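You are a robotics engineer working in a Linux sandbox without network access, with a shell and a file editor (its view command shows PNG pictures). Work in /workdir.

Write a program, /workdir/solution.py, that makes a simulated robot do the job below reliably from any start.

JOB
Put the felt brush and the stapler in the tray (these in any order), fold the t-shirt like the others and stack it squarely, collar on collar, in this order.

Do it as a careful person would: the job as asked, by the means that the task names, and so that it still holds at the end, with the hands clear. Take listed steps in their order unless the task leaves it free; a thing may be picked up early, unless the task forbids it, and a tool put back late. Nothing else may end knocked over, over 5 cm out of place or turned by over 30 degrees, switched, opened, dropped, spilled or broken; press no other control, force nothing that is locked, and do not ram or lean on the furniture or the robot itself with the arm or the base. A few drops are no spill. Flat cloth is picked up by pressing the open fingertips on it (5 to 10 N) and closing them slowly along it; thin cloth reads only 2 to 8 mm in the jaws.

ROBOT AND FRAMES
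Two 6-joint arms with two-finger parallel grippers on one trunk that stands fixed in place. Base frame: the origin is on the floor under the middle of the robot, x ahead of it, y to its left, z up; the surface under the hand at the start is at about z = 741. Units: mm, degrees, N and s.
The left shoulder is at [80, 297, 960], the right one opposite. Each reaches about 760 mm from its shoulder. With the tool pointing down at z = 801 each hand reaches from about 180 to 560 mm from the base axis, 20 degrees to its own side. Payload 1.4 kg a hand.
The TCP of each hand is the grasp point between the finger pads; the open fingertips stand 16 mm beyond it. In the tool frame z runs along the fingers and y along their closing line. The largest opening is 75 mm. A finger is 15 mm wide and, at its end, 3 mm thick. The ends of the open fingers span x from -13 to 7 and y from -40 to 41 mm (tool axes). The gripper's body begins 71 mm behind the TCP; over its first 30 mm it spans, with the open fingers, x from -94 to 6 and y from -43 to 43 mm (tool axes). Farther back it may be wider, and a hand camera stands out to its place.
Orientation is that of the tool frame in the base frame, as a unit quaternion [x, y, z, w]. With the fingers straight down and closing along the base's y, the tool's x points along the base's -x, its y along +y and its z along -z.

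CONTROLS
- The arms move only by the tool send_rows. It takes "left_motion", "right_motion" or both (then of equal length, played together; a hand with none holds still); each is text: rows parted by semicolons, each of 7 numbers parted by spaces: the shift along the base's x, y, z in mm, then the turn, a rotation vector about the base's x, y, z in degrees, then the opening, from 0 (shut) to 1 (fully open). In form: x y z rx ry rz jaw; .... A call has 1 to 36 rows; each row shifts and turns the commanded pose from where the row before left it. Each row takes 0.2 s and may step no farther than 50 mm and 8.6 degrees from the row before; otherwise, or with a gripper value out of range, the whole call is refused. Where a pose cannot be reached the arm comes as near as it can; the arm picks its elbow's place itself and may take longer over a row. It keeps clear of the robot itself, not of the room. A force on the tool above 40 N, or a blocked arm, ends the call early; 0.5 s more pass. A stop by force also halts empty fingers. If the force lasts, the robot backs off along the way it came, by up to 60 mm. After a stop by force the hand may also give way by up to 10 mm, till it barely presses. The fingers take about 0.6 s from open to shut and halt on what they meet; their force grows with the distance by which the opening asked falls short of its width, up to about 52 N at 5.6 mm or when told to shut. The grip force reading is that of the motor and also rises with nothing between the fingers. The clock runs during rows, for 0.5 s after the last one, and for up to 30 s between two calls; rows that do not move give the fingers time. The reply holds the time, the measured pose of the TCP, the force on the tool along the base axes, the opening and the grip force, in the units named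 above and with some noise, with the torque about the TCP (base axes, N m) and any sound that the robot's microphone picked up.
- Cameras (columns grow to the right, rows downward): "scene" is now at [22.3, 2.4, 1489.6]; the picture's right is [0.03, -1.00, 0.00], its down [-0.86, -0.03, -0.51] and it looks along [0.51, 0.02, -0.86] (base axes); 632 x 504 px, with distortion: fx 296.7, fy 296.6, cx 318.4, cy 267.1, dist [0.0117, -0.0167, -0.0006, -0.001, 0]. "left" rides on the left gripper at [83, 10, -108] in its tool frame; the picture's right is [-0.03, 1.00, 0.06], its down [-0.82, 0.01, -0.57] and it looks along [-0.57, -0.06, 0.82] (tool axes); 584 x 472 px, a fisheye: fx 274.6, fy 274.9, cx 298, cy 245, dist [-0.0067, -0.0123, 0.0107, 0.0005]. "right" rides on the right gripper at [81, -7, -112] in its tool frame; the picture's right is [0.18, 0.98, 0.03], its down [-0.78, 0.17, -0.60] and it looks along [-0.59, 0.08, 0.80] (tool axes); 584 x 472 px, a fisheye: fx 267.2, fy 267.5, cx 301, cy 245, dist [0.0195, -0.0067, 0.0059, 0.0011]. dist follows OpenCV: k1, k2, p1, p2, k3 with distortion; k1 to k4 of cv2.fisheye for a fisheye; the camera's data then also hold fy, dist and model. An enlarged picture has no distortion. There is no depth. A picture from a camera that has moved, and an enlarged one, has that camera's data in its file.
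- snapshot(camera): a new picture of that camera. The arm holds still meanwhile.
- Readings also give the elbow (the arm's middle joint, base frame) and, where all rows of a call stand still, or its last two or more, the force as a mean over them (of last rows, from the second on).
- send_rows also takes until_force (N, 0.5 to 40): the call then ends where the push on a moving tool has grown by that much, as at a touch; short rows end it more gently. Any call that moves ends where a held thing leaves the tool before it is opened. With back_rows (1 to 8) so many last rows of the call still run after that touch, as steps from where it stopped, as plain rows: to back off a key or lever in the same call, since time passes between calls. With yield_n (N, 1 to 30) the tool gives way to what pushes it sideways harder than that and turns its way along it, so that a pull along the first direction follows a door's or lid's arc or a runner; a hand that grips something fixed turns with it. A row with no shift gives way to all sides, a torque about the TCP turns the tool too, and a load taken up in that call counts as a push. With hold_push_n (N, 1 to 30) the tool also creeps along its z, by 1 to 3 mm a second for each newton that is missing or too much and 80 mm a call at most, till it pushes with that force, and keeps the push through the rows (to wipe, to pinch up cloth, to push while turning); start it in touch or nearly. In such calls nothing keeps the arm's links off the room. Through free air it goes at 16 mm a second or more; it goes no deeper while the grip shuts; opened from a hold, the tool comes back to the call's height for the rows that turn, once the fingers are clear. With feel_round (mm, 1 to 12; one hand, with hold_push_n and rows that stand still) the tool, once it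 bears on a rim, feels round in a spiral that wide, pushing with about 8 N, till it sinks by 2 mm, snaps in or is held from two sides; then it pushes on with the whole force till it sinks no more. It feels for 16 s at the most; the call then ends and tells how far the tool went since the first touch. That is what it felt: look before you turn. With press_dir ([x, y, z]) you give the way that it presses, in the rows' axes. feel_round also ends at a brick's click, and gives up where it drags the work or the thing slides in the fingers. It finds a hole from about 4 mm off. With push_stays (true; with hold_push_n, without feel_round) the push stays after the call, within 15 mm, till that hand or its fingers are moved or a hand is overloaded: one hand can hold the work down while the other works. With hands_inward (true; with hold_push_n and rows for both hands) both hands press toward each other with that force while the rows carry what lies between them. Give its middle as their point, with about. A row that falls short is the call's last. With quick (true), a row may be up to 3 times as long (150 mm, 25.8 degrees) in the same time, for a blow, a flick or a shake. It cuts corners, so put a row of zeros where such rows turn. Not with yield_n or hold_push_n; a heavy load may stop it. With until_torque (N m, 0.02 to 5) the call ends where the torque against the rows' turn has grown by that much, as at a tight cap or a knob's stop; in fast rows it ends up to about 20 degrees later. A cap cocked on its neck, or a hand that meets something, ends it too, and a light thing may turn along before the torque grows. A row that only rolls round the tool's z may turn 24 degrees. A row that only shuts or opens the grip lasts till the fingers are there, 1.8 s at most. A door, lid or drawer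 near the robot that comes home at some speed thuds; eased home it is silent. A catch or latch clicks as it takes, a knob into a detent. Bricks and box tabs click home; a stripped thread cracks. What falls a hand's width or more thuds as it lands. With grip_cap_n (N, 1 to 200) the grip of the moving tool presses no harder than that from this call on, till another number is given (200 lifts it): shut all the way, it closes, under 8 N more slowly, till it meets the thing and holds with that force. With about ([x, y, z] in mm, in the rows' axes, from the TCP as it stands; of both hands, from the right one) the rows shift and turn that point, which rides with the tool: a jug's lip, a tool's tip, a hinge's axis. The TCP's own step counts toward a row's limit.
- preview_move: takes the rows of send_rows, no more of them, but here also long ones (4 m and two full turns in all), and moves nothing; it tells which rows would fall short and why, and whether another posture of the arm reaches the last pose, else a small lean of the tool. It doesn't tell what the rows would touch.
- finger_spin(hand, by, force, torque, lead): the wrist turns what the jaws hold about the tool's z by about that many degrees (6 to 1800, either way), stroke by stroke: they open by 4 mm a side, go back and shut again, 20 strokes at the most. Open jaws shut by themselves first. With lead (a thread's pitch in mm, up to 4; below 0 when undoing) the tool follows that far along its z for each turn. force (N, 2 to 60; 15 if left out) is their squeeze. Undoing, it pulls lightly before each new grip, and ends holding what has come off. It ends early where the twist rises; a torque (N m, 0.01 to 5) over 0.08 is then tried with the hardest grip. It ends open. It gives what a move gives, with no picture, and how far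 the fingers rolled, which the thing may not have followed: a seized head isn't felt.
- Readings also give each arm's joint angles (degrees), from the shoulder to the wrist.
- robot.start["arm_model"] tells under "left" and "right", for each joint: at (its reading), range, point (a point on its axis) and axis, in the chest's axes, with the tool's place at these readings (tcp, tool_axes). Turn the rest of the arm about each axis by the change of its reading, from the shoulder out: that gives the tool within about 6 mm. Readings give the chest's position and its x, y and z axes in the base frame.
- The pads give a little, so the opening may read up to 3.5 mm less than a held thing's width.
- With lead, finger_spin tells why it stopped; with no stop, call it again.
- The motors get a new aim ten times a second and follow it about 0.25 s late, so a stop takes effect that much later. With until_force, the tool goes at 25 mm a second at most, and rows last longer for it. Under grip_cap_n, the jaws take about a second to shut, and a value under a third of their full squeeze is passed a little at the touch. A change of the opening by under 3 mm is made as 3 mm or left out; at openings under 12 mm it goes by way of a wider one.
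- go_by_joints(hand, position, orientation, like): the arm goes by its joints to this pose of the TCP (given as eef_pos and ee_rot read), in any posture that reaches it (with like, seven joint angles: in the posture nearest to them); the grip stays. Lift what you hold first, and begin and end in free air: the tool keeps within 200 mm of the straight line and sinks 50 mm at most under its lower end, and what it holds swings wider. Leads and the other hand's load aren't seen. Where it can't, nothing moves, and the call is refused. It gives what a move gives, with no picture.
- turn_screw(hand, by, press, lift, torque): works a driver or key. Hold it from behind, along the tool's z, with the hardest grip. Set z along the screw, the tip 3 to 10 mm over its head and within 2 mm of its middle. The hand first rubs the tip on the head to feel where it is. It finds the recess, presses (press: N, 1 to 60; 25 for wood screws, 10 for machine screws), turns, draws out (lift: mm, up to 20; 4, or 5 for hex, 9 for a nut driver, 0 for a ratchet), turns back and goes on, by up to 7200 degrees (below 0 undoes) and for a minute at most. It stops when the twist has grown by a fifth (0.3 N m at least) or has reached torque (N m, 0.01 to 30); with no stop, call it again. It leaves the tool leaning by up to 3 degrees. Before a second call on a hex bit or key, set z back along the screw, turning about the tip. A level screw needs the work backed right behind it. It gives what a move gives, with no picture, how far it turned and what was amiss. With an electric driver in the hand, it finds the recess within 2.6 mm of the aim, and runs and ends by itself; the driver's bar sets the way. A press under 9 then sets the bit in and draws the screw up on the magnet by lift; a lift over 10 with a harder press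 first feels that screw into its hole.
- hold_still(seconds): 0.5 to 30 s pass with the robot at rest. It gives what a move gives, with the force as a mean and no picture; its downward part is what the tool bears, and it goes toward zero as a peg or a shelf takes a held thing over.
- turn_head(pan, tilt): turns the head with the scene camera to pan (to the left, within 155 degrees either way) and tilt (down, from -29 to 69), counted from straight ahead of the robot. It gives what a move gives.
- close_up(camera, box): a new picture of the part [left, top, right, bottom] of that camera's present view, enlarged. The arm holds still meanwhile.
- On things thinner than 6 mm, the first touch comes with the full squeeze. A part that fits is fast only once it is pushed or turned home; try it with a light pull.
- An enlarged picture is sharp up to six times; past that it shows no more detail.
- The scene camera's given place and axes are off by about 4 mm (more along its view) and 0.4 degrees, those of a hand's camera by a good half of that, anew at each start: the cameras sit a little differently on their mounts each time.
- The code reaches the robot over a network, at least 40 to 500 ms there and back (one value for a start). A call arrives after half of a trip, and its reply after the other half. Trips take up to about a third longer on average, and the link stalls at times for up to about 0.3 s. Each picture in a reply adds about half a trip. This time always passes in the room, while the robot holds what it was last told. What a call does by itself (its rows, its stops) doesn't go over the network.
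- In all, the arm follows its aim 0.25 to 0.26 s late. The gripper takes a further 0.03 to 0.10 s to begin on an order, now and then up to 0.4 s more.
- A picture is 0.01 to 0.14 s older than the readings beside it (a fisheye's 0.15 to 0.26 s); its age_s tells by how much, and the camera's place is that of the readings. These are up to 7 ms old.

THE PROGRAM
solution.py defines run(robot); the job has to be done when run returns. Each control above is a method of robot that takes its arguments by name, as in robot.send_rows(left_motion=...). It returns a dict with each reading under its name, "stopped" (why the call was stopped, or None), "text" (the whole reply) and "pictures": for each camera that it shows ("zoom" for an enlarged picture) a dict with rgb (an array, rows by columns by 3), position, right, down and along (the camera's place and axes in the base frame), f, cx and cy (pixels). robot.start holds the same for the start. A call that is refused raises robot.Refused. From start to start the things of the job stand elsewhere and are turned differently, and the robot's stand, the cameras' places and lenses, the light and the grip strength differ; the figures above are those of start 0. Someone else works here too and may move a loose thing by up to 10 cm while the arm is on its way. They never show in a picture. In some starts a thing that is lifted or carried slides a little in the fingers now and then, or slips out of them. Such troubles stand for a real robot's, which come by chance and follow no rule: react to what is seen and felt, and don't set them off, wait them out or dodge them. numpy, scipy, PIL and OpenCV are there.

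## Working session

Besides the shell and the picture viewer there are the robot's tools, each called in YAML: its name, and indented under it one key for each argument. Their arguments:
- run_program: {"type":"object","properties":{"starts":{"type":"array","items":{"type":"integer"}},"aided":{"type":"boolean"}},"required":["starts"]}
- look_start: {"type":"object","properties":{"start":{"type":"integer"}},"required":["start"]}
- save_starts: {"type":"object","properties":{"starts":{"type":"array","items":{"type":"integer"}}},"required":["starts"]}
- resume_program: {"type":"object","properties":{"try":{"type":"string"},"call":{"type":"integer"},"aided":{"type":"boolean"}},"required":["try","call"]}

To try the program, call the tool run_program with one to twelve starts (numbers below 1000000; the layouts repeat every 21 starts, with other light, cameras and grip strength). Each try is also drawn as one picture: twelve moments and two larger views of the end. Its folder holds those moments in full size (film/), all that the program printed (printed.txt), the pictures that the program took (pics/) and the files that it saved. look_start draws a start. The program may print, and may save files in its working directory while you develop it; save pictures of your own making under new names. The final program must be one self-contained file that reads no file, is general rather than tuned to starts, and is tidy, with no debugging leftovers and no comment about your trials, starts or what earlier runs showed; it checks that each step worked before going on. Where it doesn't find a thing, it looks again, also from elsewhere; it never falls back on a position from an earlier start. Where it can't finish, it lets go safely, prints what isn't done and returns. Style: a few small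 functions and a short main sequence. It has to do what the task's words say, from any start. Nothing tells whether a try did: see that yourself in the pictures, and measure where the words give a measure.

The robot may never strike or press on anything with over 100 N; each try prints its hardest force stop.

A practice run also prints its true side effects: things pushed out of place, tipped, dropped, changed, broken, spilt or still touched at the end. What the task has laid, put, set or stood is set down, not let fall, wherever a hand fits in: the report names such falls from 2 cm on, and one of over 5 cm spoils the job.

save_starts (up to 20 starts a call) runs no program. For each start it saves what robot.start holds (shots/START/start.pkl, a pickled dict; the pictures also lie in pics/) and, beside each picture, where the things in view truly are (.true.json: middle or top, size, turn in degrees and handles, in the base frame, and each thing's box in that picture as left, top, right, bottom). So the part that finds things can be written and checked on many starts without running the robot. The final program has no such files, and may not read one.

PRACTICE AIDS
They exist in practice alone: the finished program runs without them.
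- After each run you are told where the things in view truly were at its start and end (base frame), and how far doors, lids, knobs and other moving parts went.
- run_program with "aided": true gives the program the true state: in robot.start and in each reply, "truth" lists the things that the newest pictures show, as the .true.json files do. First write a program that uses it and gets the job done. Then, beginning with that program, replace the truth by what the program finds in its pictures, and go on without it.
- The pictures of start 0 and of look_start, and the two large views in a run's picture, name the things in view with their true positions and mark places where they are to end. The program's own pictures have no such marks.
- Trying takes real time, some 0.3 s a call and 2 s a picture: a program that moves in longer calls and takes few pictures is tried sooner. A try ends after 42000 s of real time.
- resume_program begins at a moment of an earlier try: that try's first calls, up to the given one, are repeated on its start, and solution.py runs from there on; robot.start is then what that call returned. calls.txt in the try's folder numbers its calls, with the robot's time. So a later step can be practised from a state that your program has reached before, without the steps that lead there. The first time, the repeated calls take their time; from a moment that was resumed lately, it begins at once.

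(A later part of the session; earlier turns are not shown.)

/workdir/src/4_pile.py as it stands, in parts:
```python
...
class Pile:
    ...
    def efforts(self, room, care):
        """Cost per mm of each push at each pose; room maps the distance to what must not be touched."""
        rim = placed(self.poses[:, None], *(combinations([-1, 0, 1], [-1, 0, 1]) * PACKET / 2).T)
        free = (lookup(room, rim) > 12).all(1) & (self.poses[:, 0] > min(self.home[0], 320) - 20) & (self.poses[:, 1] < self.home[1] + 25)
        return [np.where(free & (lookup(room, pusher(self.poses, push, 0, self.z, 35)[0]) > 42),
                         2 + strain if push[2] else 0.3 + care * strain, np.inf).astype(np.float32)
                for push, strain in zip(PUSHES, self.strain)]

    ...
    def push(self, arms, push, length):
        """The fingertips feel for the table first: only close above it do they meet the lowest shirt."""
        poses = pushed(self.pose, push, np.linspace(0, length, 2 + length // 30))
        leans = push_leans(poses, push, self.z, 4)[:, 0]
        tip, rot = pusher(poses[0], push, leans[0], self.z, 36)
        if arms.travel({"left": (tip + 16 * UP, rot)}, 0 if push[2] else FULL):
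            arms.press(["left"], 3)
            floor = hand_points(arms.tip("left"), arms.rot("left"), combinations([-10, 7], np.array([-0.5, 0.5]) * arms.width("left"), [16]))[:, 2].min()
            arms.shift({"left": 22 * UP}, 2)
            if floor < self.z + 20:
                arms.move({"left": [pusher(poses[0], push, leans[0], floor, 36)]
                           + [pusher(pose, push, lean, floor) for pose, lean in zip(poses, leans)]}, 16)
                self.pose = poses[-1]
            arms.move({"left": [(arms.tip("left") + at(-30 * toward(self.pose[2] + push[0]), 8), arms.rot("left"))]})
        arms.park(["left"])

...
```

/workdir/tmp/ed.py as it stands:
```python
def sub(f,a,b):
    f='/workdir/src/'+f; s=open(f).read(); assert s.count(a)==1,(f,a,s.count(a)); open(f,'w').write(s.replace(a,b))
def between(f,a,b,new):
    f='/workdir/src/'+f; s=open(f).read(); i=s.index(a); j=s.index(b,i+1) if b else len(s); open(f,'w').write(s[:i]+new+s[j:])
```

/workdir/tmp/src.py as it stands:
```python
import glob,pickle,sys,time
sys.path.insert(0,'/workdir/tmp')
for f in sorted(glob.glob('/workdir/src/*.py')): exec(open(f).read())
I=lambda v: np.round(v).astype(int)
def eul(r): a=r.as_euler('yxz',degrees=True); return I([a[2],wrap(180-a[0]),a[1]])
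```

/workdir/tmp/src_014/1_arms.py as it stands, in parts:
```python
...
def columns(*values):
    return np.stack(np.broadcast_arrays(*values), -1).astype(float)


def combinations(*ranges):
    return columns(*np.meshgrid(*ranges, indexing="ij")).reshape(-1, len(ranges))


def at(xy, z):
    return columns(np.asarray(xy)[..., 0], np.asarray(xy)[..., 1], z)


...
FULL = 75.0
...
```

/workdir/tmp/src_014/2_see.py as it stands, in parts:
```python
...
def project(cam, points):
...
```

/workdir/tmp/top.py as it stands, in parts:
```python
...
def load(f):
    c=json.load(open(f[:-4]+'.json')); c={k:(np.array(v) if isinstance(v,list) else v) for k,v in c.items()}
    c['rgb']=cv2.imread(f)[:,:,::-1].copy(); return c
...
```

```bash
cd /workdir && cat dev/wrap.py && cat tmp/t_pile.py && diff tmp/src_014/4_pile.py src/4_pile.py | head -120
```

```text
# ================================================================ development wrapper
import time, re, os, builtins, traceback, pickle
T0 = time.time()
START = int(re.search(r'_start(\d+)', os.getcwd()).group(1)) if '_start' in os.getcwd() else -1
LOG = open('log.txt', 'w')
def print(*a, **k): builtins.print(*a, file=LOG, flush=True)
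def short(v):
    if isinstance(v, Rot):
        a = v.as_euler('yxz', degrees=True); return 'R(%.0f,%.0f,%.0f)' % (a[2], wrap(180 - a[0]), a[1])
    if isinstance(v, np.ndarray):
        return '<%s>' % 'x'.join(map(str, v.shape)) if v.size > 12 else '[' + ' '.join('%.1f' % x if abs(x) < 100 else '%.0f' % x for x in v.ravel()) + ']'
    if isinstance(v, dict): return 'cam' if 'rgb' in v else '{' + ', '.join('%s:%s' % (k[0], short(x)) for k, x in v.items()) + '}'
    if isinstance(v, (list, tuple)): return '(' + ', '.join(short(x) for x in v) + ')'
    if isinstance(v, float): return '%.1f' % v
    if isinstance(v, (str, int, bool, np.bool_, type(None))): return str(v)
    return '.'
class Proxy:
    def __init__(s, r): s.r, s.start, s.Refused, s.n, s.pic, s.seen = r, r.start, r.Refused, 0, 0, {}
    def __getattr__(s, name):
        def call(**k):
            if name == 'hold_still' and 'truth' in s.start and s.high:
                for i in range(3):
                    t = [t for t in s.r.snapshot(camera='scene')['truth'] if t['name'] == 't-shirt']; s.n += 2
                    if t: print('   HANG', t[0]['own_corners'][1:3])
                    s.r.hold_still(seconds=0.5)
                s.snapshot(camera='scene')
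            s.n += 1
            r = getattr(s.r, name)(**k)
            o = '  #%d t%.1f r%.0f %s' % (s.n, r.get('t', -1), time.time() - T0, name[:5])
            for h in SIDE:
                if h + '_motion' in k:
                    s.high = r[h + '_eef_pos'][2] > 1000
                    q = Rot.from_quat(r[h + '_ee_rot'])
                    o += ' | %s n%d %s %s F%s w%.1f' % (h[0], k[h + '_motion'].count(';') + 1, short(r[h + '_eef_pos'] + q.apply([0, 0, 16])), short(q), np.round(r[h + '_force']).astype(int), r[h + '_width'])
            if name in ('snapshot', 'close_up'):
                o += ' ' + k['camera']
                for c in r['pictures'].values(): pickle.dump(dict(c, truth=r.get('truth')), open('cam%03d.pkl' % s.n, 'wb'))
                for t in r.get('truth') or []:
                    if 'centre' in t and t['name'] in ('stapler', 'felt brush', 'tray', 'folded t-shirt', 't-shirt'):
                        key = t['name'] + ('%d' % (t['centre'][2] // 1) if 'folded' in t['name'] else '')
                        d = '%s y%.0f%s' % (short(np.array(t['centre'], float)), wrap(t.get('yaw', 0) + (90 if t['name'][0] == 't' or 'fold' in t['name'] else 0)), ' TILT%d' % t['tilt'] if t.get('tilt', 0) > 4 else '')
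                        if 'corners' in t: d += ' top%d' % t['top_z']
                        if s.seen.get(key) != d: o += ' [T %s %s]' % (t['name'][:6], d)
                        s.seen[key] = d
            elif name != 'turn_head':
                extra = [l for l in r['text'].split('\n') if not re.match(r'(t:|left_|right_|chest|head pan|\w+ joints allow)', l)]
                o += ' ' + re.sub(r'stops so far: \d+|out of reach, approached as far as the arm can', '', ' '.join(extra))[:220]
            print(o)
            r = dict(r); r.pop('truth', None)
            return r
        return call
def traced(name):
    f = globals()[name]
    def g(*a, **k):
        t = time.process_time()
        slow = any(isinstance(x, Arms) for x in a)
        if slow: print('>', name, short([x for x in a if short(x) != '.']))
        r = f(*a, **k)
        print('<' if slow else '=', name, short(r), 'cpu%.1f' % (time.process_time() - t))
        return r
    globals()[name] = g
for _n in 'find_tray find_shirt find_pile find_print find_fingertips fit_brush fit_stapler touch_table plan_grasp still_there carry_thing put_in_tray plan_slide push_pile slide_pile pinch fold_in_half find_half fold_onto_pile'.split() + globals().get('MORE', []):
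    if _n in globals(): traced(_n)
_run = globals().get('stage', run)
def run(robot):
    try: _run(Proxy(robot))
    except Exception: print(traceback.format_exc()); builtins.print('EXC', traceback.format_exc().strip().split('\n')[-1])
exec(open('tmp/src.py').read()); from lay import layout
import sys
rng=np.random.default_rng(1)
class Sc:
    def find(s,n,f): return P.pose
def fake(self,arms,push,length):
    st=push_leans(pushed(self.pose,push,np.linspace(0,length,4)),push,self.z,4)
    e=pushed(self.pose,push,max(length+NOISE*rng.normal(0,8),0)); self.pose=at(placed(at(e,e[2]+push[0]),0,NOISE*rng.normal(0,0.08)*length),e[2]+NOISE*rng.normal(0,2.5))
    LOG.append('S'*int(push[2]!=0)+'n%d k%.1f L%d l%d..%d>%s'%(push[0],push[1],length,st[0,0],st[-1,0],I(self.pose)))
Pile.push=fake
_p=Pile.prospects; C={}
def pr(self,m,e):
    if KEY not in C: C[KEY]=_p(self,m,e)
    return C[KEY]
Pile.prospects=pr
_e=Pile.efforts
def ef(self,*a):
    if (KEY,) not in C: C[KEY,]=_e(self,*a)
    return C[KEY,]
Pile.efforts=ef
for L in map(int,sys.argv[1:]):
    D=layout(L); z=740
    B=lambda t,da,l,w,h: Box(np.array([*t['centre'][:2],t['yaw']+da]),l,w,z+h)
    tray=B(D['tray'],90,D['tray']['size'][1],D['tray']['size'][0],30)
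    pile=B(D['pile'],90,244,215,45) if 'pile' in D else Box(np.array([471,448,0.]),244,215,z+45)
    t0=time.time()
    end=np.array([402.,-190,SLANT]); end[1]+=max(local(end,tray.corners())[0].max()+15,0)/np.sin(np.radians(SLANT))
    chest=at(placed(end,72,0),SLANT); sh=drawn(placed(chest,*np.array([(-84,185),(-84,-185),(-30,-245),(165,-185),(165,185),(-30,245)]).T))
    P=Pile(at(pile.pose,wrap(pile.pose[2])),z); ko=distance(sh); R=[]
    for k in range(21):
        NOISE=k>0; LOG=[]; P.pose=P.home
        KEY=(L,0); a=P.slide(None,Sc(),lambda p:folding_misfit((chest,sh,(-84,165)),p),None,ko,0.05); n=len(LOG); LOG.append('|')
        KEY=(L,1); b=P.slide(None,Sc(),P.displacement,None,ko+999,0.25)
        if k==0: print(L,I(P.home),*LOG,round(time.time()-t0))
        else: R.append((a,b,n,len(LOG)-n-1))
    R=np.array(R); print('     worst',I([R[:,0].max(),(R[:,1].max()/.7)**.5]),'fail out %d back %d  pushes %.1f %.1f max %d %d'%((R[:,0]>600).sum(),(R[:,1]>700).sum(),*R[:,2:].mean(0),*R[:,2:].max(0)),flush=True)
1a2
> 
3,88c4,109
< # The hand's turn, lean and roll, and their cost. Fingers that lean outward would catch what lies on the pile.
< PUSH_STYLES = [(turn, lean, roll, cost + 15 * abs(roll)) for roll in (0, 8, -8)
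<                for turn, lean, cost in ((180, -22, 0), (180, -11, 20), (0, 46, 50), (180, 0, 60), (180, 12, 200))]
< PUSH_COST = 100.0
< RUN_UP = 45.0
< 
< 
< def along_arc(start, end, part):
<     """The pose part of the way from start to end at a steady rate of turning."""
<     turn = (end - start)[..., 2] + 1e-6
<     chord = (end - start)[..., :2]
<     length = norm(chord) * np.sin(np.radians(turn * part / 2)) / np.sin(np.radians(turn / 2))
<     return at(start[..., :2] + columns(length) * toward(heading(chord) + turn * (part - 1) / 2), start[..., 2] + turn * part)
< 
< 
< def pusher(poses, contact, z, back=0.0):
<     """The left hand's pose with its open fingertips against a side of the pile's lowest shirt."""
<     normal, half, offset, turn, lean, roll = np.moveaxis(contact, -1, 0)
<     facing = at(placed(poses, 8, 4), poses[..., 2] + normal)
<     tip = placed(facing, np.minimum(0.4 * abs(lean), 9) - half - 5 - back, offset)
<     return at(tip, z + 7 + 0.06 * abs(lean) + 0.4 * abs(roll)), tool(facing[..., 2] + turn, lean, roll)
< 
< 
< def plan_pushes(start, end, z, room, styles):
<     """Cost and contact of the single pushes between these poses; room maps the distance to what must not be touched.
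< 
<     The pile follows the two fingertips as long as the line of the force passes between them
<     and meets its side squarely enough for friction to hold.
<     """
<     start, end = np.broadcast_arrays(start, end)
<     change = end - start
<     way = heading(change) - (start + end)[:, 2] / 2
<     slant = wrap(way, 90)
<     normal, length = np.round(way - slant), norm(change[:, :2]) + 1e-6
<     half = np.where(normal % 180, PACKET[1], PACKET[0]) / 2
<     line = -(np.radians(change[:, 2]) / length * 100.0 ** 2 + half * np.sin(np.radians(slant))) / np.cos(np.radians(slant))
<     offset = np.sign(line) * np.minimum(abs(line), sum(PACKET) / 2 - half - 76)
<     cost, contact = np.full(len(start), np.inf), columns(normal, half, offset, 0, 0, 0)
<     waiting = np.flatnonzero((abs(slant) < 25) & (abs(line - offset) < 24))
<     poses = along_arc(start[waiting], end[waiting], np.linspace(0, 1, 5)[:, None])
<     rim = placed(poses[1:, :, None], *(combinations([-1, 0, 1], [-1, 0, 1]) * PACKET / 2).T)
<     waiting = waiting[(lookup(room, rim) > 6).all((0, 2)) & (poses[..., 0] > np.minimum(poses[[0, -1], :, 0].min(0), 320) - 10).all(0)]
<     for *style, extra in sorted(styles, key=lambda style: style[3]):
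<         contact[waiting, 3:], fine = style, waiting
<         for part, back in ((0, 20), (0.5, 0), (1, 0), (1, 25)):
<             if len(fine):
<                 tip, rot = pusher(along_arc(start[fine], end[fine], part), contact[fine], z, back)
<                 fine = fine[reaches("left", tip, rot) & (lookup(room, tip) > 50)]
<         cost[fine], waiting = PUSH_COST + extra, np.setdiff1d(waiting, fine)
<     return cost + 0.5 * length + 0.12 * slant ** 2 + 3 * abs(line - offset), contact
< 
< 
< def plan_slide(start, goals, *setting):
<     """Cost and poses of the best way to push the pile to one of the goals (pose, cost), in up to three pushes."""
<     ends, dice = np.vstack([start, goals[:, :3]]), np.random.default_rng(0)
<     low, high = ends.min(0) - [70, 90, 12], ends.max(0) + [90, 25, 12]
<     routes, costs, options = start[None, None], np.zeros(1), []
<     while len(routes) and len(options) < 3:
<         last = [costs + plan_pushes(routes[:, -1], goal[:3], *setting)[0] + goal[3] for goal in goals]
<         goal, route = np.unravel_index(np.argmin(last), np.shape(last))
<         options.append((last[goal][route], [*routes[route, 1:], goals[goal, :3]]))
<         route, stops = dice.integers(len(routes), size=20000), dice.uniform(low, high, (20000, 1, 3))
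<         costs = costs[route] + plan_pushes(routes[route, -1], stops[:, 0], *setting)[0]
<         kept = costs < min(option[0] for option in options) - PUSH_COST
<         routes, costs = np.hstack([routes[route], stops])[kept], costs[kept]
<     return min(options, key=lambda option: option[0])
< 
< 
< def push_pile(arms, start, end, z, *setting):
<     contact = plan_pushes(start, end[None], z, *setting)[1][0]
<     tip, rot = pusher(start, contact, z, RUN_UP)
<     if arms.travel({"left": (tip + 30 * UP, rot)}, FULL):
<         arms.move({"left": [(tip, rot)] + [pusher(along_arc(start, end, part), contact, z) for part in np.linspace(0, 1, 7)]}, 16)
<         arms.move({"left": [(arms.tip("left") + at(-30 * toward(end[2] + contact[0]), 8), arms.rot("left"))]})
<     arms.park(["left"])
< 
< 
< def slide_pile(arms, scene, pose, goals, locate, *setting):
<     """Push the pile till it is near one of the goals; gives its pose and how far that is from the goal."""
<     for count in range(8):
<         off = norm((goals[:, :3] - pose) * [1, 1, 1.5]).min()
<         cost, route = plan_slide(pose, goals, scene.z, *setting) if off > 6 + 3 * count and count < 7 else (np.inf, [])
<         if cost == np.inf:
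<             return pose, off
<         push_pile(arms, pose, route[0], scene.z, *setting)
<         pose = scene.find("the pile", lambda view: locate(view, route[0][2]))
---
> # A push is its way in the pile's frame, its degrees of turn per mm and the hand's skew. The hand stands open and
> # square to the pile; where the wrist cannot roll that far, it pushes shut and askew, which is less certain.
> PUSHES = np.vstack([combinations([0, 90, 180, 270], np.linspace(-0.42, 0.42, 9), [0]), combinations([270], [0, 0.15, 0.3], [-40])])
> # The hand's lean and its cost: fingertips that lean toward the pile spare what lies on it.
> PUSH_LEANS = np.array([(-16, 0), (-8, 1), (0, 4), (8, 9), (16, 16), (0, np.inf)])
> SPACING = np.array([15.0, 15.0, 5.0])
> HOPELESS = 4000.0
> 
> 
> def pushed(poses, push, length):
>     """Where a push leaves the pile; the fingers hardly grip its side, so it moves squarely ahead of them."""
>     turn = push[1] * length
>     return at(poses[..., :2] + columns(length * np.sinc(turn / 360)) * toward(poses[..., 2] + push[0] + turn / 2), poses[..., 2] + turn)
> 
> 
> def pusher(poses, push, lean, z, back=0.0):
>     """The left hand's pose with its open fingertips against the bulging side of the pile's lowest shirt."""
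>     way, turning, skew = push
>     offset = -turning * (220 if skew else 105)
>     side = placed(at(placed(poses, 9, 2), poses[..., 2] + way), -PACKET[int(way // 90 % 2)] / 2 - back, offset)
>     return at(side, z + 4 + 0.15 * abs(lean)), tool(poses[..., 2] + way + 180 + skew - 0.12 * offset, lean)
> 
> 
> def push_leans(poses, push, z, margin):
>     """For each pose of the pile, the best lean with which the hand reaches it for this push, and its cost."""
>     leans = np.tile(PUSH_LEANS[-1], (len(poses), 1))
>     for lean in PUSH_LEANS[:-1]:
>         waiting = np.flatnonzero(leans[:, 1] == np.inf)
>         if len(waiting):
>             leans[waiting[clearance("left", *pusher(poses[waiting], push, lean[0], z, 10), FULL) > margin]] = lean
```

```bash
cd /workdir && cat tmp/lay.py; python3 tmp/lay.py 2>&1 | head -40; ls runs; cat tmp/tv.py; cat tmp/seq.py; cat tmp/neat.py
```

```text
import json,numpy as np,glob
def layout(L):
    D={}
    for s in (L,L+21):
      for f in glob.glob(f'/workdir/shots/{s}/pics/000_*.true.json'):
        for t in json.load(open(f))['things']:
            if 'centre' not in t: continue
            k=t['name']
            if k=='folded t-shirt':
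                D.setdefault('piles',[]).append(t); continue
            D.setdefault(k,t)
    if 'piles' in D: D['pile']=min(D['piles'],key=lambda t:t['centre'][0])
    return D
if __name__=='__main__':
  for L in range(21):
    D=layout(L); o=[L]
    for k,b in (('stapler',300),('felt brush',-300)):
        if k not in D: o.append('-');continue
        t=D[k]; q=np.array(t['centre'][:2])-[60,b]
        o+=[k[:2],np.int32(t['centre'][:2]),'r',int(np.linalg.norm(q)),'off',int((t['yaw']-np.degrees(np.arctan2(q[1],q[0]))+90)%180-90),t['tilt']]
    t=D['tray']; o+=['tray',np.int32(t['centre'][:2]),np.int32(t['size']),int(t['yaw']+90)]
    if 'pile' in D: o+=['pile',np.int32(D['pile']['centre'][:2]),int(D['pile']['yaw']+90)]
    print(*o)
0 st [596 554] r 593 off 3 0 fe [ 469 -278] r 409 off 22 0 tray [ 276 -249] [135 213  30] -6 pile [331 526] 5
1 st [725 380] r 669 off -66 0 fe [ 534 -300] r 474 off -70 0 tray [ 372 -333] [151 212  28] 3 pile [382 477] 22
2 st [674 476] r 638 off -12 0 fe [ 531 -294] r 471 off 8 0 tray [ 347 -273] [149 207  28] -3 pile [333 468] 8
3 st [709 410] r 658 off -78 0 fe [ 545 -384] r 492 off 83 0 tray [ 282 -345] [146 208  27] -18 pile [426 479] -7
4 st [701 285] r 641 off 27 0 fe [ 629 -444] r 586 off 31 0 tray [ 278 -442] [139 228  27] 7 pile [416 357] 8
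5 st [663 438] r 618 off 44 0 fe [ 533 -296] r 473 off -78 0 tray [ 371 -302] [135 225  29] 6 pile [369 466] 11
6 st [679 411] r 628 off -14 0 fe [ 582 -325] r 522 off 35 0 tray [ 299 -313] [147 230  26] -3 pile [405 501] -3
7 st [529 526] r 520 off 47 0 fe [ 557 -233] r 501 off 26 0 tray [ 318 -298] [155 220  30] 6 pile [327 517] 12
8 st [679 580] r 679 off 27 0 fe [ 532 -222] r 478 off 75 0 tray [ 312 -240] [135 225  28] -5 pile [354 572] -5
9 st [675 454] r 633 off -56 0 fe [ 551 -324] r 491 off 52 0 tray [ 355 -290] [147 226  29] -4 pile [398 513] 20
10 st [739 298] r 679 off 26 0 fe [ 543 -346] r 485 off -2 0 tray [ 339 -413] [150 223  30] -2 pile [414 384] 3
11 st [730 327] r 670 off 9 0 fe [ 554 -428] r 510 off 61 0 tray [ 291 -425] [154 217  29] -4 pile [406 369] -20
12 st [668 548] r 656 off 87 0 fe [ 549 -239] r 492 off 31 0 tray [ 307 -300] [143 227  30] 17 pile [370 547] -3
13 st [687 368] r 630 off 32 0 fe [ 494 -365] r 438 off 49 0 tray [ 284 -362] [137 208  26] -5 pile [417 454] -7
14 st [782 330] r 722 off 15 0 fe [ 513 -377] r 459 off -41 0 tray [ 288 -357] [142 217  28] -14
15 st [616 319] r 556 off 1 0 fe [ 532 -401] r 482 off 34 0 tray [ 265 -404] [135 205  28] -2 pile [352 367] -8
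16 st [605 424] r 558 off 34 0 fe [ 566 -353] r 508 off -1 0 tray [ 359 -362] [148 215  28] 4 pile [347 418] -20
17 st [639 417] r 590 off -19 0 fe [ 496 -263] r 437 off -79 0 tray [ 321 -313] [135 217  29] 12 pile [257 479] -2
18 st [681 455] r 640 off 53 0 fe [ 574 -305] r 514 off -12 0 tray [ 340 -326] [136 217  30] -5 pile [494 483] -15
19 st [512 428] r 469 off 85 0 fe [ 597 -272] r 537 off 89 0 tray [ 294 -349] [146 212  27] 13 pile [321 465] 0
20 st [532 402] r 482 off 64 0 fe [ 577 -383] r 523 off -40 0 tray [ 294 -423] [143 221  29] -5 pile [313 334] 7
002_start1
004_start1
005_start1
005_start10
005_start16
005_start3
006_start0
006_start10
006_start14
006_start16
006_start24
006_start3
006_start31
006_start37
006_start45
006_start52
006_start58
007_start1
007_start10
007_start14
007_start16
007_start24
007_start3
007_start31
007_start37
007_start45
007_start52
007_start73
008_start0
008_start1
008_start10
008_start13
008_start15
008_start2
008_start24
008_start3
008_start4
008_start45
008_start6
009_start0
009_start1
009_start3
009_start8
010_start10
010_start11
010_start12
010_start14
010_start17
010_start19
010_start2
010_start4
010_start5
010_start6
010_start7
010_start9
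011_start10
011_start13
011_start15
011_start17
011_start2
011_start20
011_start5
011_start7
012_start1
012_start2
013_start1
013_start2
014_start105
014_start107
014_start108
014_start110
014_start112
014_start113
014_start115
014_start119
014_start120
014_start122
014_start123
014_start125
015_start126
015_start133
015_start134
015_start147
015_start154
015_start155
015_start168
015_start175
015_start176
"""tv.py out cols size  run:call[:x,y,half] ...   top views with truth overlay"""
import sys,glob,pickle,re
for f in sorted(glob.glob('/workdir/src/*.py')): exec(open(f).read())
from PIL import Image, ImageDraw
def tv(spec,size):
    p=spec.split(':'); d='/workdir/runs/'+p[0]; 
    f=sorted(glob.glob(d+'/cam*.pkl'))[int(p[1])] if int(p[1])<0 else d+'/cam%03d.pkl'%int(p[1])
    cam=pickle.load(open(f,'rb')); T=cam.get('truth') or []
    piles=sorted([t for t in T if t['name']=='folded t-shirt'],key=lambda t:-t['centre'][2]); sh=[t for t in T if t['name']=='t-shirt']
    if len(p)>2: x,y,h=map(float,p[2].split(',')); z=float(p[3]) if len(p)>3 else 752
    else: x,y,z=sh[0]['centre']; h=190
    g=columns(*np.meshgrid(np.linspace(x+h,x-h,size),np.linspace(y+h,y-h,size),indexing='ij'))
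    uv=project(cam,at(g,z)).astype(np.float32)
    im=cv2.remap(np.float32(cam['rgb']),uv[...,0],uv[...,1],cv2.INTER_CUBIC); im=(im.clip(0,255)/255)**0.6*255
    I=Image.fromarray(np.uint8(im)); D=ImageDraw.Draw(I)
    P=lambda q:[((y+h-b)/(2*h)*size,(x+h-a)/(2*h)*size) for a,b in cast(cam,np.array(q,float),z)]
    for t in piles[:1]: D.polygon(P(at(Box(np.array([*t['centre'][:2],t['yaw']+90]),244,215,0).corners(),t['centre'][2]+10)),outline=(255,255,0))
    for t in sh:
        for q,c in zip(P(t['own_corners']+[t['neck']]),['red','red','blue','blue','magenta']): D.ellipse([q[0]-2,q[1]-2,q[0]+2,q[1]+2],fill=c)
    D.text((3,3),spec,fill=(255,0,0)); return I
if __name__=='__main__':
    cols,size=int(sys.argv[2]),int(sys.argv[3]); ims=[tv(s,size) for s in sys.argv[4:]]
    W=Image.new('RGB',(size*cols,size*((len(ims)+cols-1)//cols)))
    for k,i in enumerate(ims): W.paste(i,(size*(k%cols),size*(k//cols)))
    W.save(sys.argv[1])
"""seq.py what runs... : prints tv specs; what = flat|half|packet"""
import sys,re
out=[]
for r in sys.argv[2:]:
    L=open('/workdir/runs/%s/log.txt'%r).read().split('\n')
    for w in sys.argv[1].split(','):
        key,kind,view={'flat':('> fold_in_half','snaps',':470,20,330'),'half':('< fold_in_half','close',':460,-90,260'),'half2':('< fold_in_half','snaps',':460,-90,300'),'packet':('< fold_onto_pile','close','')}[w]
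        try:
            i=next(k for k,l in enumerate(L) if l.startswith(key)); j=next(k for k in range(i,len(L)) if kind in L[k])
            out.append('%s:%s%s'%(r,L[j].split()[0][1:],view))
        except StopIteration: pass
print(' '.join(out))
import sys,glob,pickle
exec(open('/workdir/tmp/src.py').read())
for d in sorted(glob.glob('/workdir/runs/%s*'%sys.argv[1])):
    fs=sorted(glob.glob(d+'/cam*.pkl'))
    if not fs: continue
    T=pickle.load(open(fs[-1],'rb')).get('truth') or []
    piles=sorted([t for t in T if t['name']=='folded t-shirt'],key=lambda t:-t['centre'][2]); sh=[t for t in T if t['name']=='t-shirt']
    if not piles or not sh: continue
    p=np.array([*piles[0]['centre'][:2],wrap(piles[0]['yaw']+90)]); s=sh[0]
    L=lambda q:np.round(np.array(local(p,np.array(q,float))).T).astype(int).tolist()
    print(d[-8:],'c',L(s['centre']),'corners',L(s['corners']),'own',L(s['own_corners']),'neck',L(s['neck']),'top',s['top_z']-piles[0]['centre'][2]-10)
    if len(sys.argv)>2: print(s)
```

```bash
cd /workdir && S=$(python3 tmp/seq.py half2 014_start125 014_start123 014_start122 014_start120 014_start119 014_start115 | sed 's/:460,-90,300/:480,170,480/g'); python3 tmp/tv.py tmp/a.png 3 420 $S
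```

```text
(no output)
```

View /workdir/tmp/a.png

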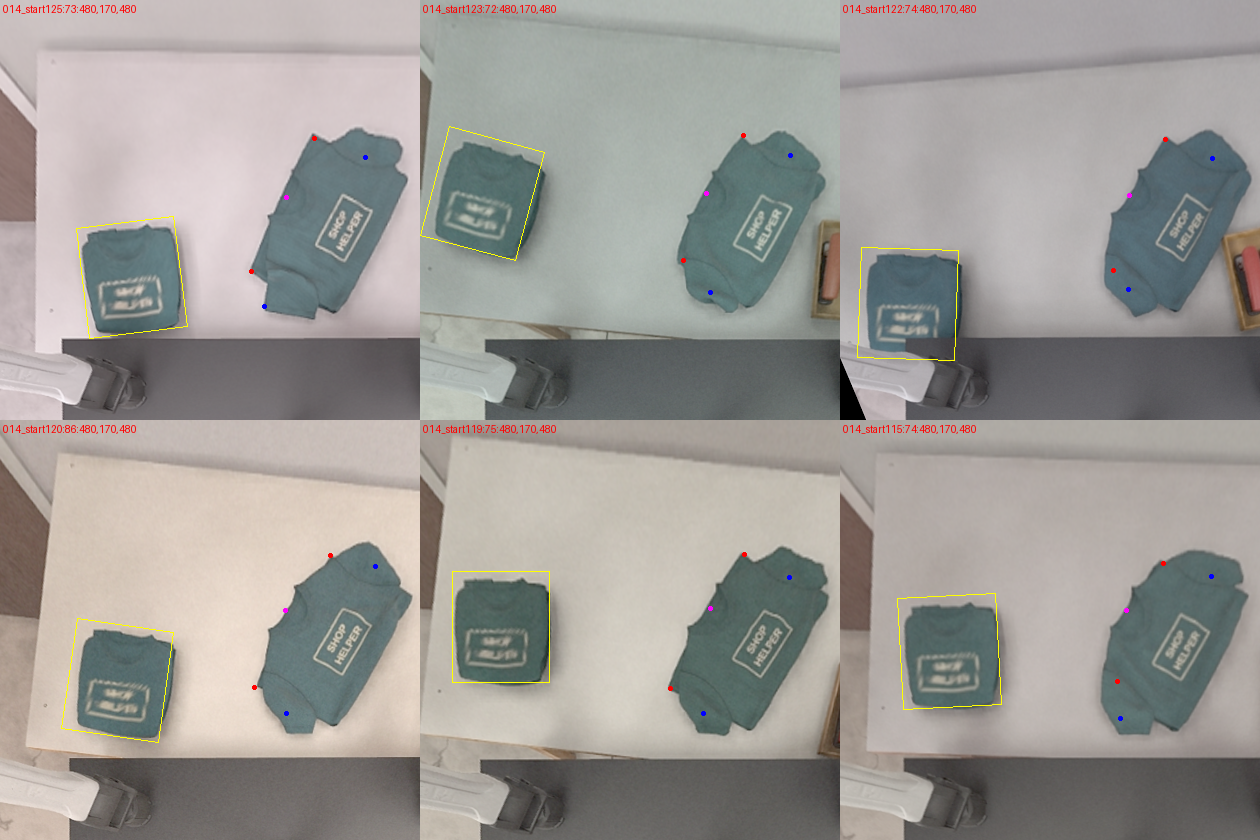

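```bash
cd /workdir && cat tmp/src.py && cat > tmp/edge.py <<'E'
exec(open('tmp/src.py').read())
import pickle
from PIL import Image, ImageDraw
S=210; W=Image.new('RGB',(S*7,S*3))
for L in range(21):
    cam=pickle.load(open(f'shots/{L}/start.pkl','rb'))['pictures']['scene']
    x,y,h=420,520,260
    g=columns(*np.meshgrid(np.linspace(x+h,x-h,S),np.linspace(y+h,y-h,S),indexing='ij'))
    uv=project(cam,at(g,741)).astype(np.float32)
    im=cv2.remap(np.float32(cam['rgb']),uv[...,0],uv[...,1],cv2.INTER_CUBIC).clip(0,255)
    J=Image.fromarray(np.uint8(im)); ImageDraw.Draw(J).text((3,3),str(L),fill=(255,0,0)); W.paste(J,(S*(L%7),S*(L//7)))
W.save('tmp/a.png')
E
python3 tmp/edge.py
```

```text
import glob,pickle,sys,time
sys.path.insert(0,'/workdir/tmp')
for f in sorted(glob.glob('/workdir/src/*.py')): exec(open(f).read())
I=lambda v: np.round(v).astype(int)
def eul(r): a=r.as_euler('yxz',degrees=True); return I([a[2],wrap(180-a[0]),a[1]])
```

View /workdir/tmp/a.png

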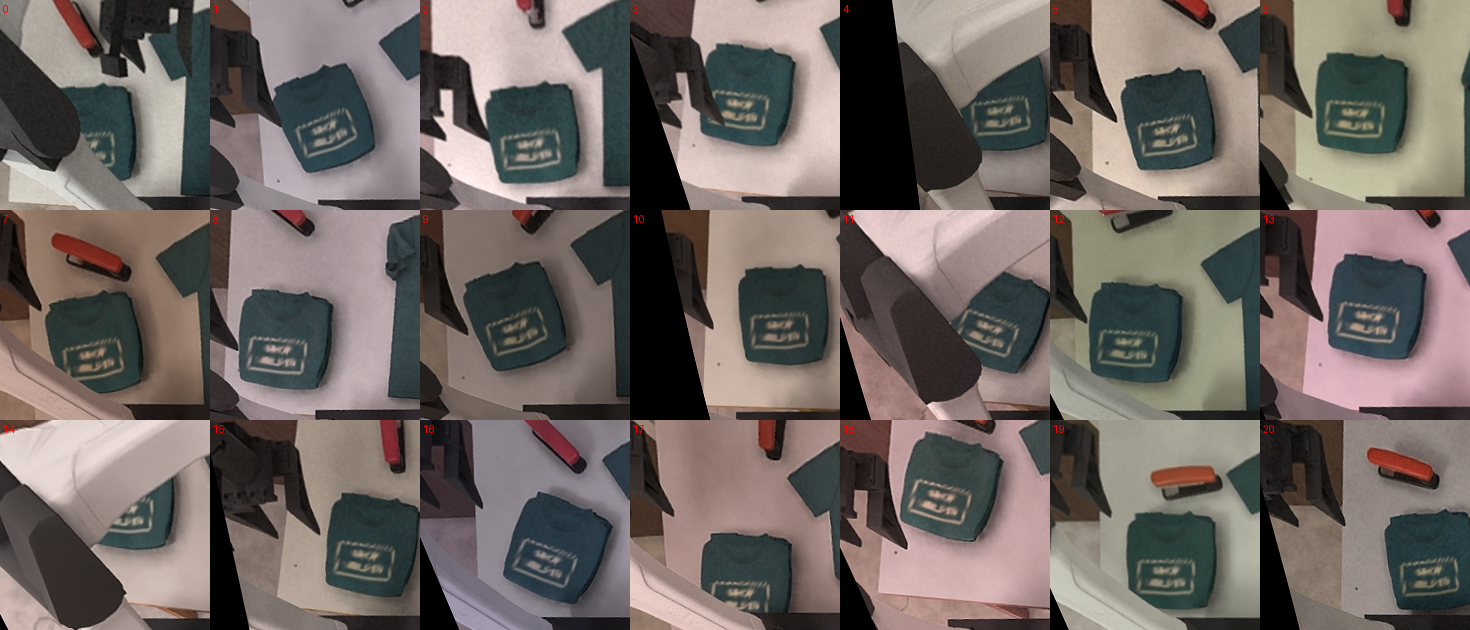

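```bash
cd /workdir && cat > tmp/e.py <<'E'
exec(open('/workdir/tmp/ed.py').read())
f='src/4_pile.py'
between(f,"# A push is its way","# The hand's lean",'''# A push is its way in the pile's frame and its degrees of turn per mm.
PUSHES = combinations([0, 90, 180, 270], np.linspace(-0.42, 0.42, 9))
''')
sub(f,'''    way, turning, skew = push
    offset = -turning * (220 if skew else 105)
''','''    way, offset = push[0], -105 * push[1]
''')
sub(f,"way + 180 + skew - 0.12","way + 180 - 0.12")
sub(f,"2 + strain if push[2] else 0.3 + care * strain","0.3 + care * strain")
sub(f,"0 if push[2] else FULL","FULL")
sub(f,"(self.poses[:, 1] < self.home[1] + 25)","(self.poses[:, 1] < max(self.home[1], 385) + 25)")
E
cat tmp/ed.py; python3 tmp/e.py; sed -i 's/np.array(\[(-84,185),(-84,-185),(-30,-245),(165,-185),(165,185),(-30,245)\])/np.array([(-84,185),(-84,-185),(40,-262),(140,-205),(165,-165),(165,165),(140,205),(40,262)])/; s/.S.\*int(push\[2\]!=0)+//' tmp/t_pile.py; head -12 src/4_pile.py; (python3 tmp/t_pile.py 20 18 15 17 > tmp/o1 & python3 tmp/t_pile.py 4 11 8 16 > tmp/o2; wait; cat tmp/o1 tmp/o2)
```

```text
def sub(f,a,b):
    f='/workdir/src/'+f; s=open(f).read(); assert s.count(a)==1,(f,a,s.count(a)); open(f,'w').write(s.replace(a,b))
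def between(f,a,b,new):
    f='/workdir/src/'+f; s=open(f).read(); i=s.index(a); j=s.index(b,i+1) if b else len(s); open(f,'w').write(s[:i]+new+s[j:])


# ---------------------------------------------------------------- sliding the pile
# A push is its way in the pile's frame, its degrees of turn per mm and the hand's skew. The hand stands open and
# square to the pile; where the wrist cannot roll that far, it pushes shut and askew, which is less certain.
PUSHES = np.vstack([combinations([0, 90, 180, 270], np.linspace(-0.42, 0.42, 9), [0]), combinations([270], [0, 0.15, 0.3], [-40])])
# The hand's lean and its cost: fingertips that lean toward the pile spare what lies on it.
PUSH_LEANS = np.array([(-16, 0), (-8, 1), (0, 4), (8, 9), (16, 16), (0, np.inf)])
SPACING = np.array([15.0, 15.0, 5.0])
HOPELESS = 4000.0


20 [313 334   7] n270 k0.3 L45 l-16..-16>[324 290  21] n90 k0.4 L25 l-16..-16>[313 313  32] n270 k-0.1 L30 l-16..-16>[328 287  29] n270 k-0.4 L15 l-16..-16>[334 273  22] n90 k-0.1 L15 l-16..-16>[329 287  21] n90 k0.4 L35 l-16..-16>[312 318  35] n270 k-0.1 L35 l-16..-16>[332 289  32] n270 k-0.4 L20 l-16..-16>[341 271  23] n90 k0.0 L20 l-16..-16>[333 290  23] n90 k0.4 L35 l-16..-16>[315 320  38] | n270 k-0.4 L35 l-16..-16>[333 290  23] n90 k-0.3 L45 l-16..-16>[321 333   9] 9
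     worst [117059     24] fail out 14 back 0  pushes 9.3 1.5 max 10 3
18 [494 483 -15] n270 k0.3 L135 l16..-16>[508 352  28] n90 k0.2 L75 l16..8>[465 413  43] n180 k0.2 L105 l16..-16>[404 328  65] | n270 k-0.4 L95 l-16..-16>[470 263  25] n90 k-0.3 L150 l-8..-16>[466 408 -22] n90 k0.1 L75 l-16..-16>[489 480 -14] 9
     worst [14996   285] fail out 5 back 7  pushes 3.9 2.8 max 6 6
15 [352 367  -8] n270 k0.4 L60 l-16..-16>[357 308  17] n90 k0.4 L45 l-16..-16>[337 348  36] n270 k0.0 L65 l-16..-16>[375 295  36] n0 k0.4 L60 l-16..-16>[414 340  61] | n180 k-0.4 L80 l0..-8>[358 285  28] n90 k-0.4 L85 l-16..-16>[344 367  -8] 9
     worst [298  33] fail out 0 back 1  pushes 4.4 2.4 max 6 3
17 [257 479  -2] n0 k-0.2 L140 l-16..-16>[390 439 -31] n270 k0.4 L165 l-8..-16>[398 284  38] n0 k0.4 L55 l-16..-16>[434 326  61] | n90 k-0.3 L175 l0..-16>[341 466   6] n180 k-0.1 L85 l0..-16>[256 464  -3] 9
     worst [356921    167] fail out 1 back 1  pushes 3.3 2.2 max 5 4
4 [416 357   8] n270 k0.4 L70 l-16..-16>[443 293  37] n0 k0.4 L25 l-16..-16>[461 310  48] n180 k0.3 L50 l0..-16>[433 269  64] | n0 k-0.4 L30 l-16..-16>[449 294  51] n90 k-0.4 L80 l0..-16>[405 359  17] 9
     worst [170  26] fail out 0 back 0  pushes 2.9 2.6 max 4 4
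11 [406 369 -20] n270 k0.4 L90 l-16..-16>[404 281  18] n90 k0.4 L40 l-16..-16>[387 316  35] n0 k0.4 L50 l-16..-16>[422 352  56] n180 k0.3 L30 l-8..-16>[407 326  65] | n90 k-0.4 L55 l-8..-16>[363 358  42] n270 k-0.4 L85 l-16..-16>[397 282   6] n90 k-0.3 L85 l-16..-16>[408 365 -21] 9
     worst [217  27] fail out 0 back 0  pushes 3.9 3.0 max 5 4
8 [354 572  -5] n270 k0.2 L180 l0..-16>[396 400  33] n270 k0.2 L75 l-16..-16>[445 344  49] n180 k0.4 L40 l0..-16>[423 310  65] | n90 k-0.4 L165 l0..-16>[344 444  -4] n90 k0.0 L115 l-16..-16>[352 558  -4] 9
     worst [701 158] fail out 1 back 1  pushes 3.0 2.5 max 3 4
16 [347 418 -20] n270 k0.4 L55 l-16..-16>[339 364   3] n90 k0.4 L40 l-16..-16>[331 403  20] n270 k0.2 L95 l-16..-16>[378 321  40] n0 k0.4 L45 l-16..-16>[407 355  59] n180 k0.2 L30 l-8..-16>[393 329  65] | n180 k-0.4 L65 l-8..-8>[353 278  38] n270 k-0.4 L15 l-16..-16>[362 266  31] n90 k-0.3 L155 l-16..-16>[343 415 -17] 9
     worst [260  26] fail out 0 back 0  pushes 4.3 2.4 max 5 4Traceback (most recent call last):
  File "/workdir/tmp/e.py", line 3, in <module>
    between(f,"# A push is its way","# The hand's lean",'''# A push is its way in the pile's frame and its degrees of turn per mm.
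    ~~~~~~~^^^^^^^^^^^^^^^^^^^^^^^^^^^^^^^^^^^^^^^^^^^^^^^^^^^^^^^^^^^^^^^^^^^^^^^^^^^^^^^^^^^^^^^^^^^^^^^^^^^^^^^^^^^^^^^^^^^^^^^
    PUSHES = combinations([0, 90, 180, 270], np.linspace(-0.42, 0.42, 9))
    ^^^^^^^^^^^^^^^^^^^^^^^^^^^^^^^^^^^^^^^^^^^^^^^^^^^^^^^^^^^^^^^^^^^^^
    ''')
    ^^^^
  File "<string>", line 4, in between
FileNotFoundError: [Errno 2] No such file or directory: '/workdir/src/src/4_pile.py'
```

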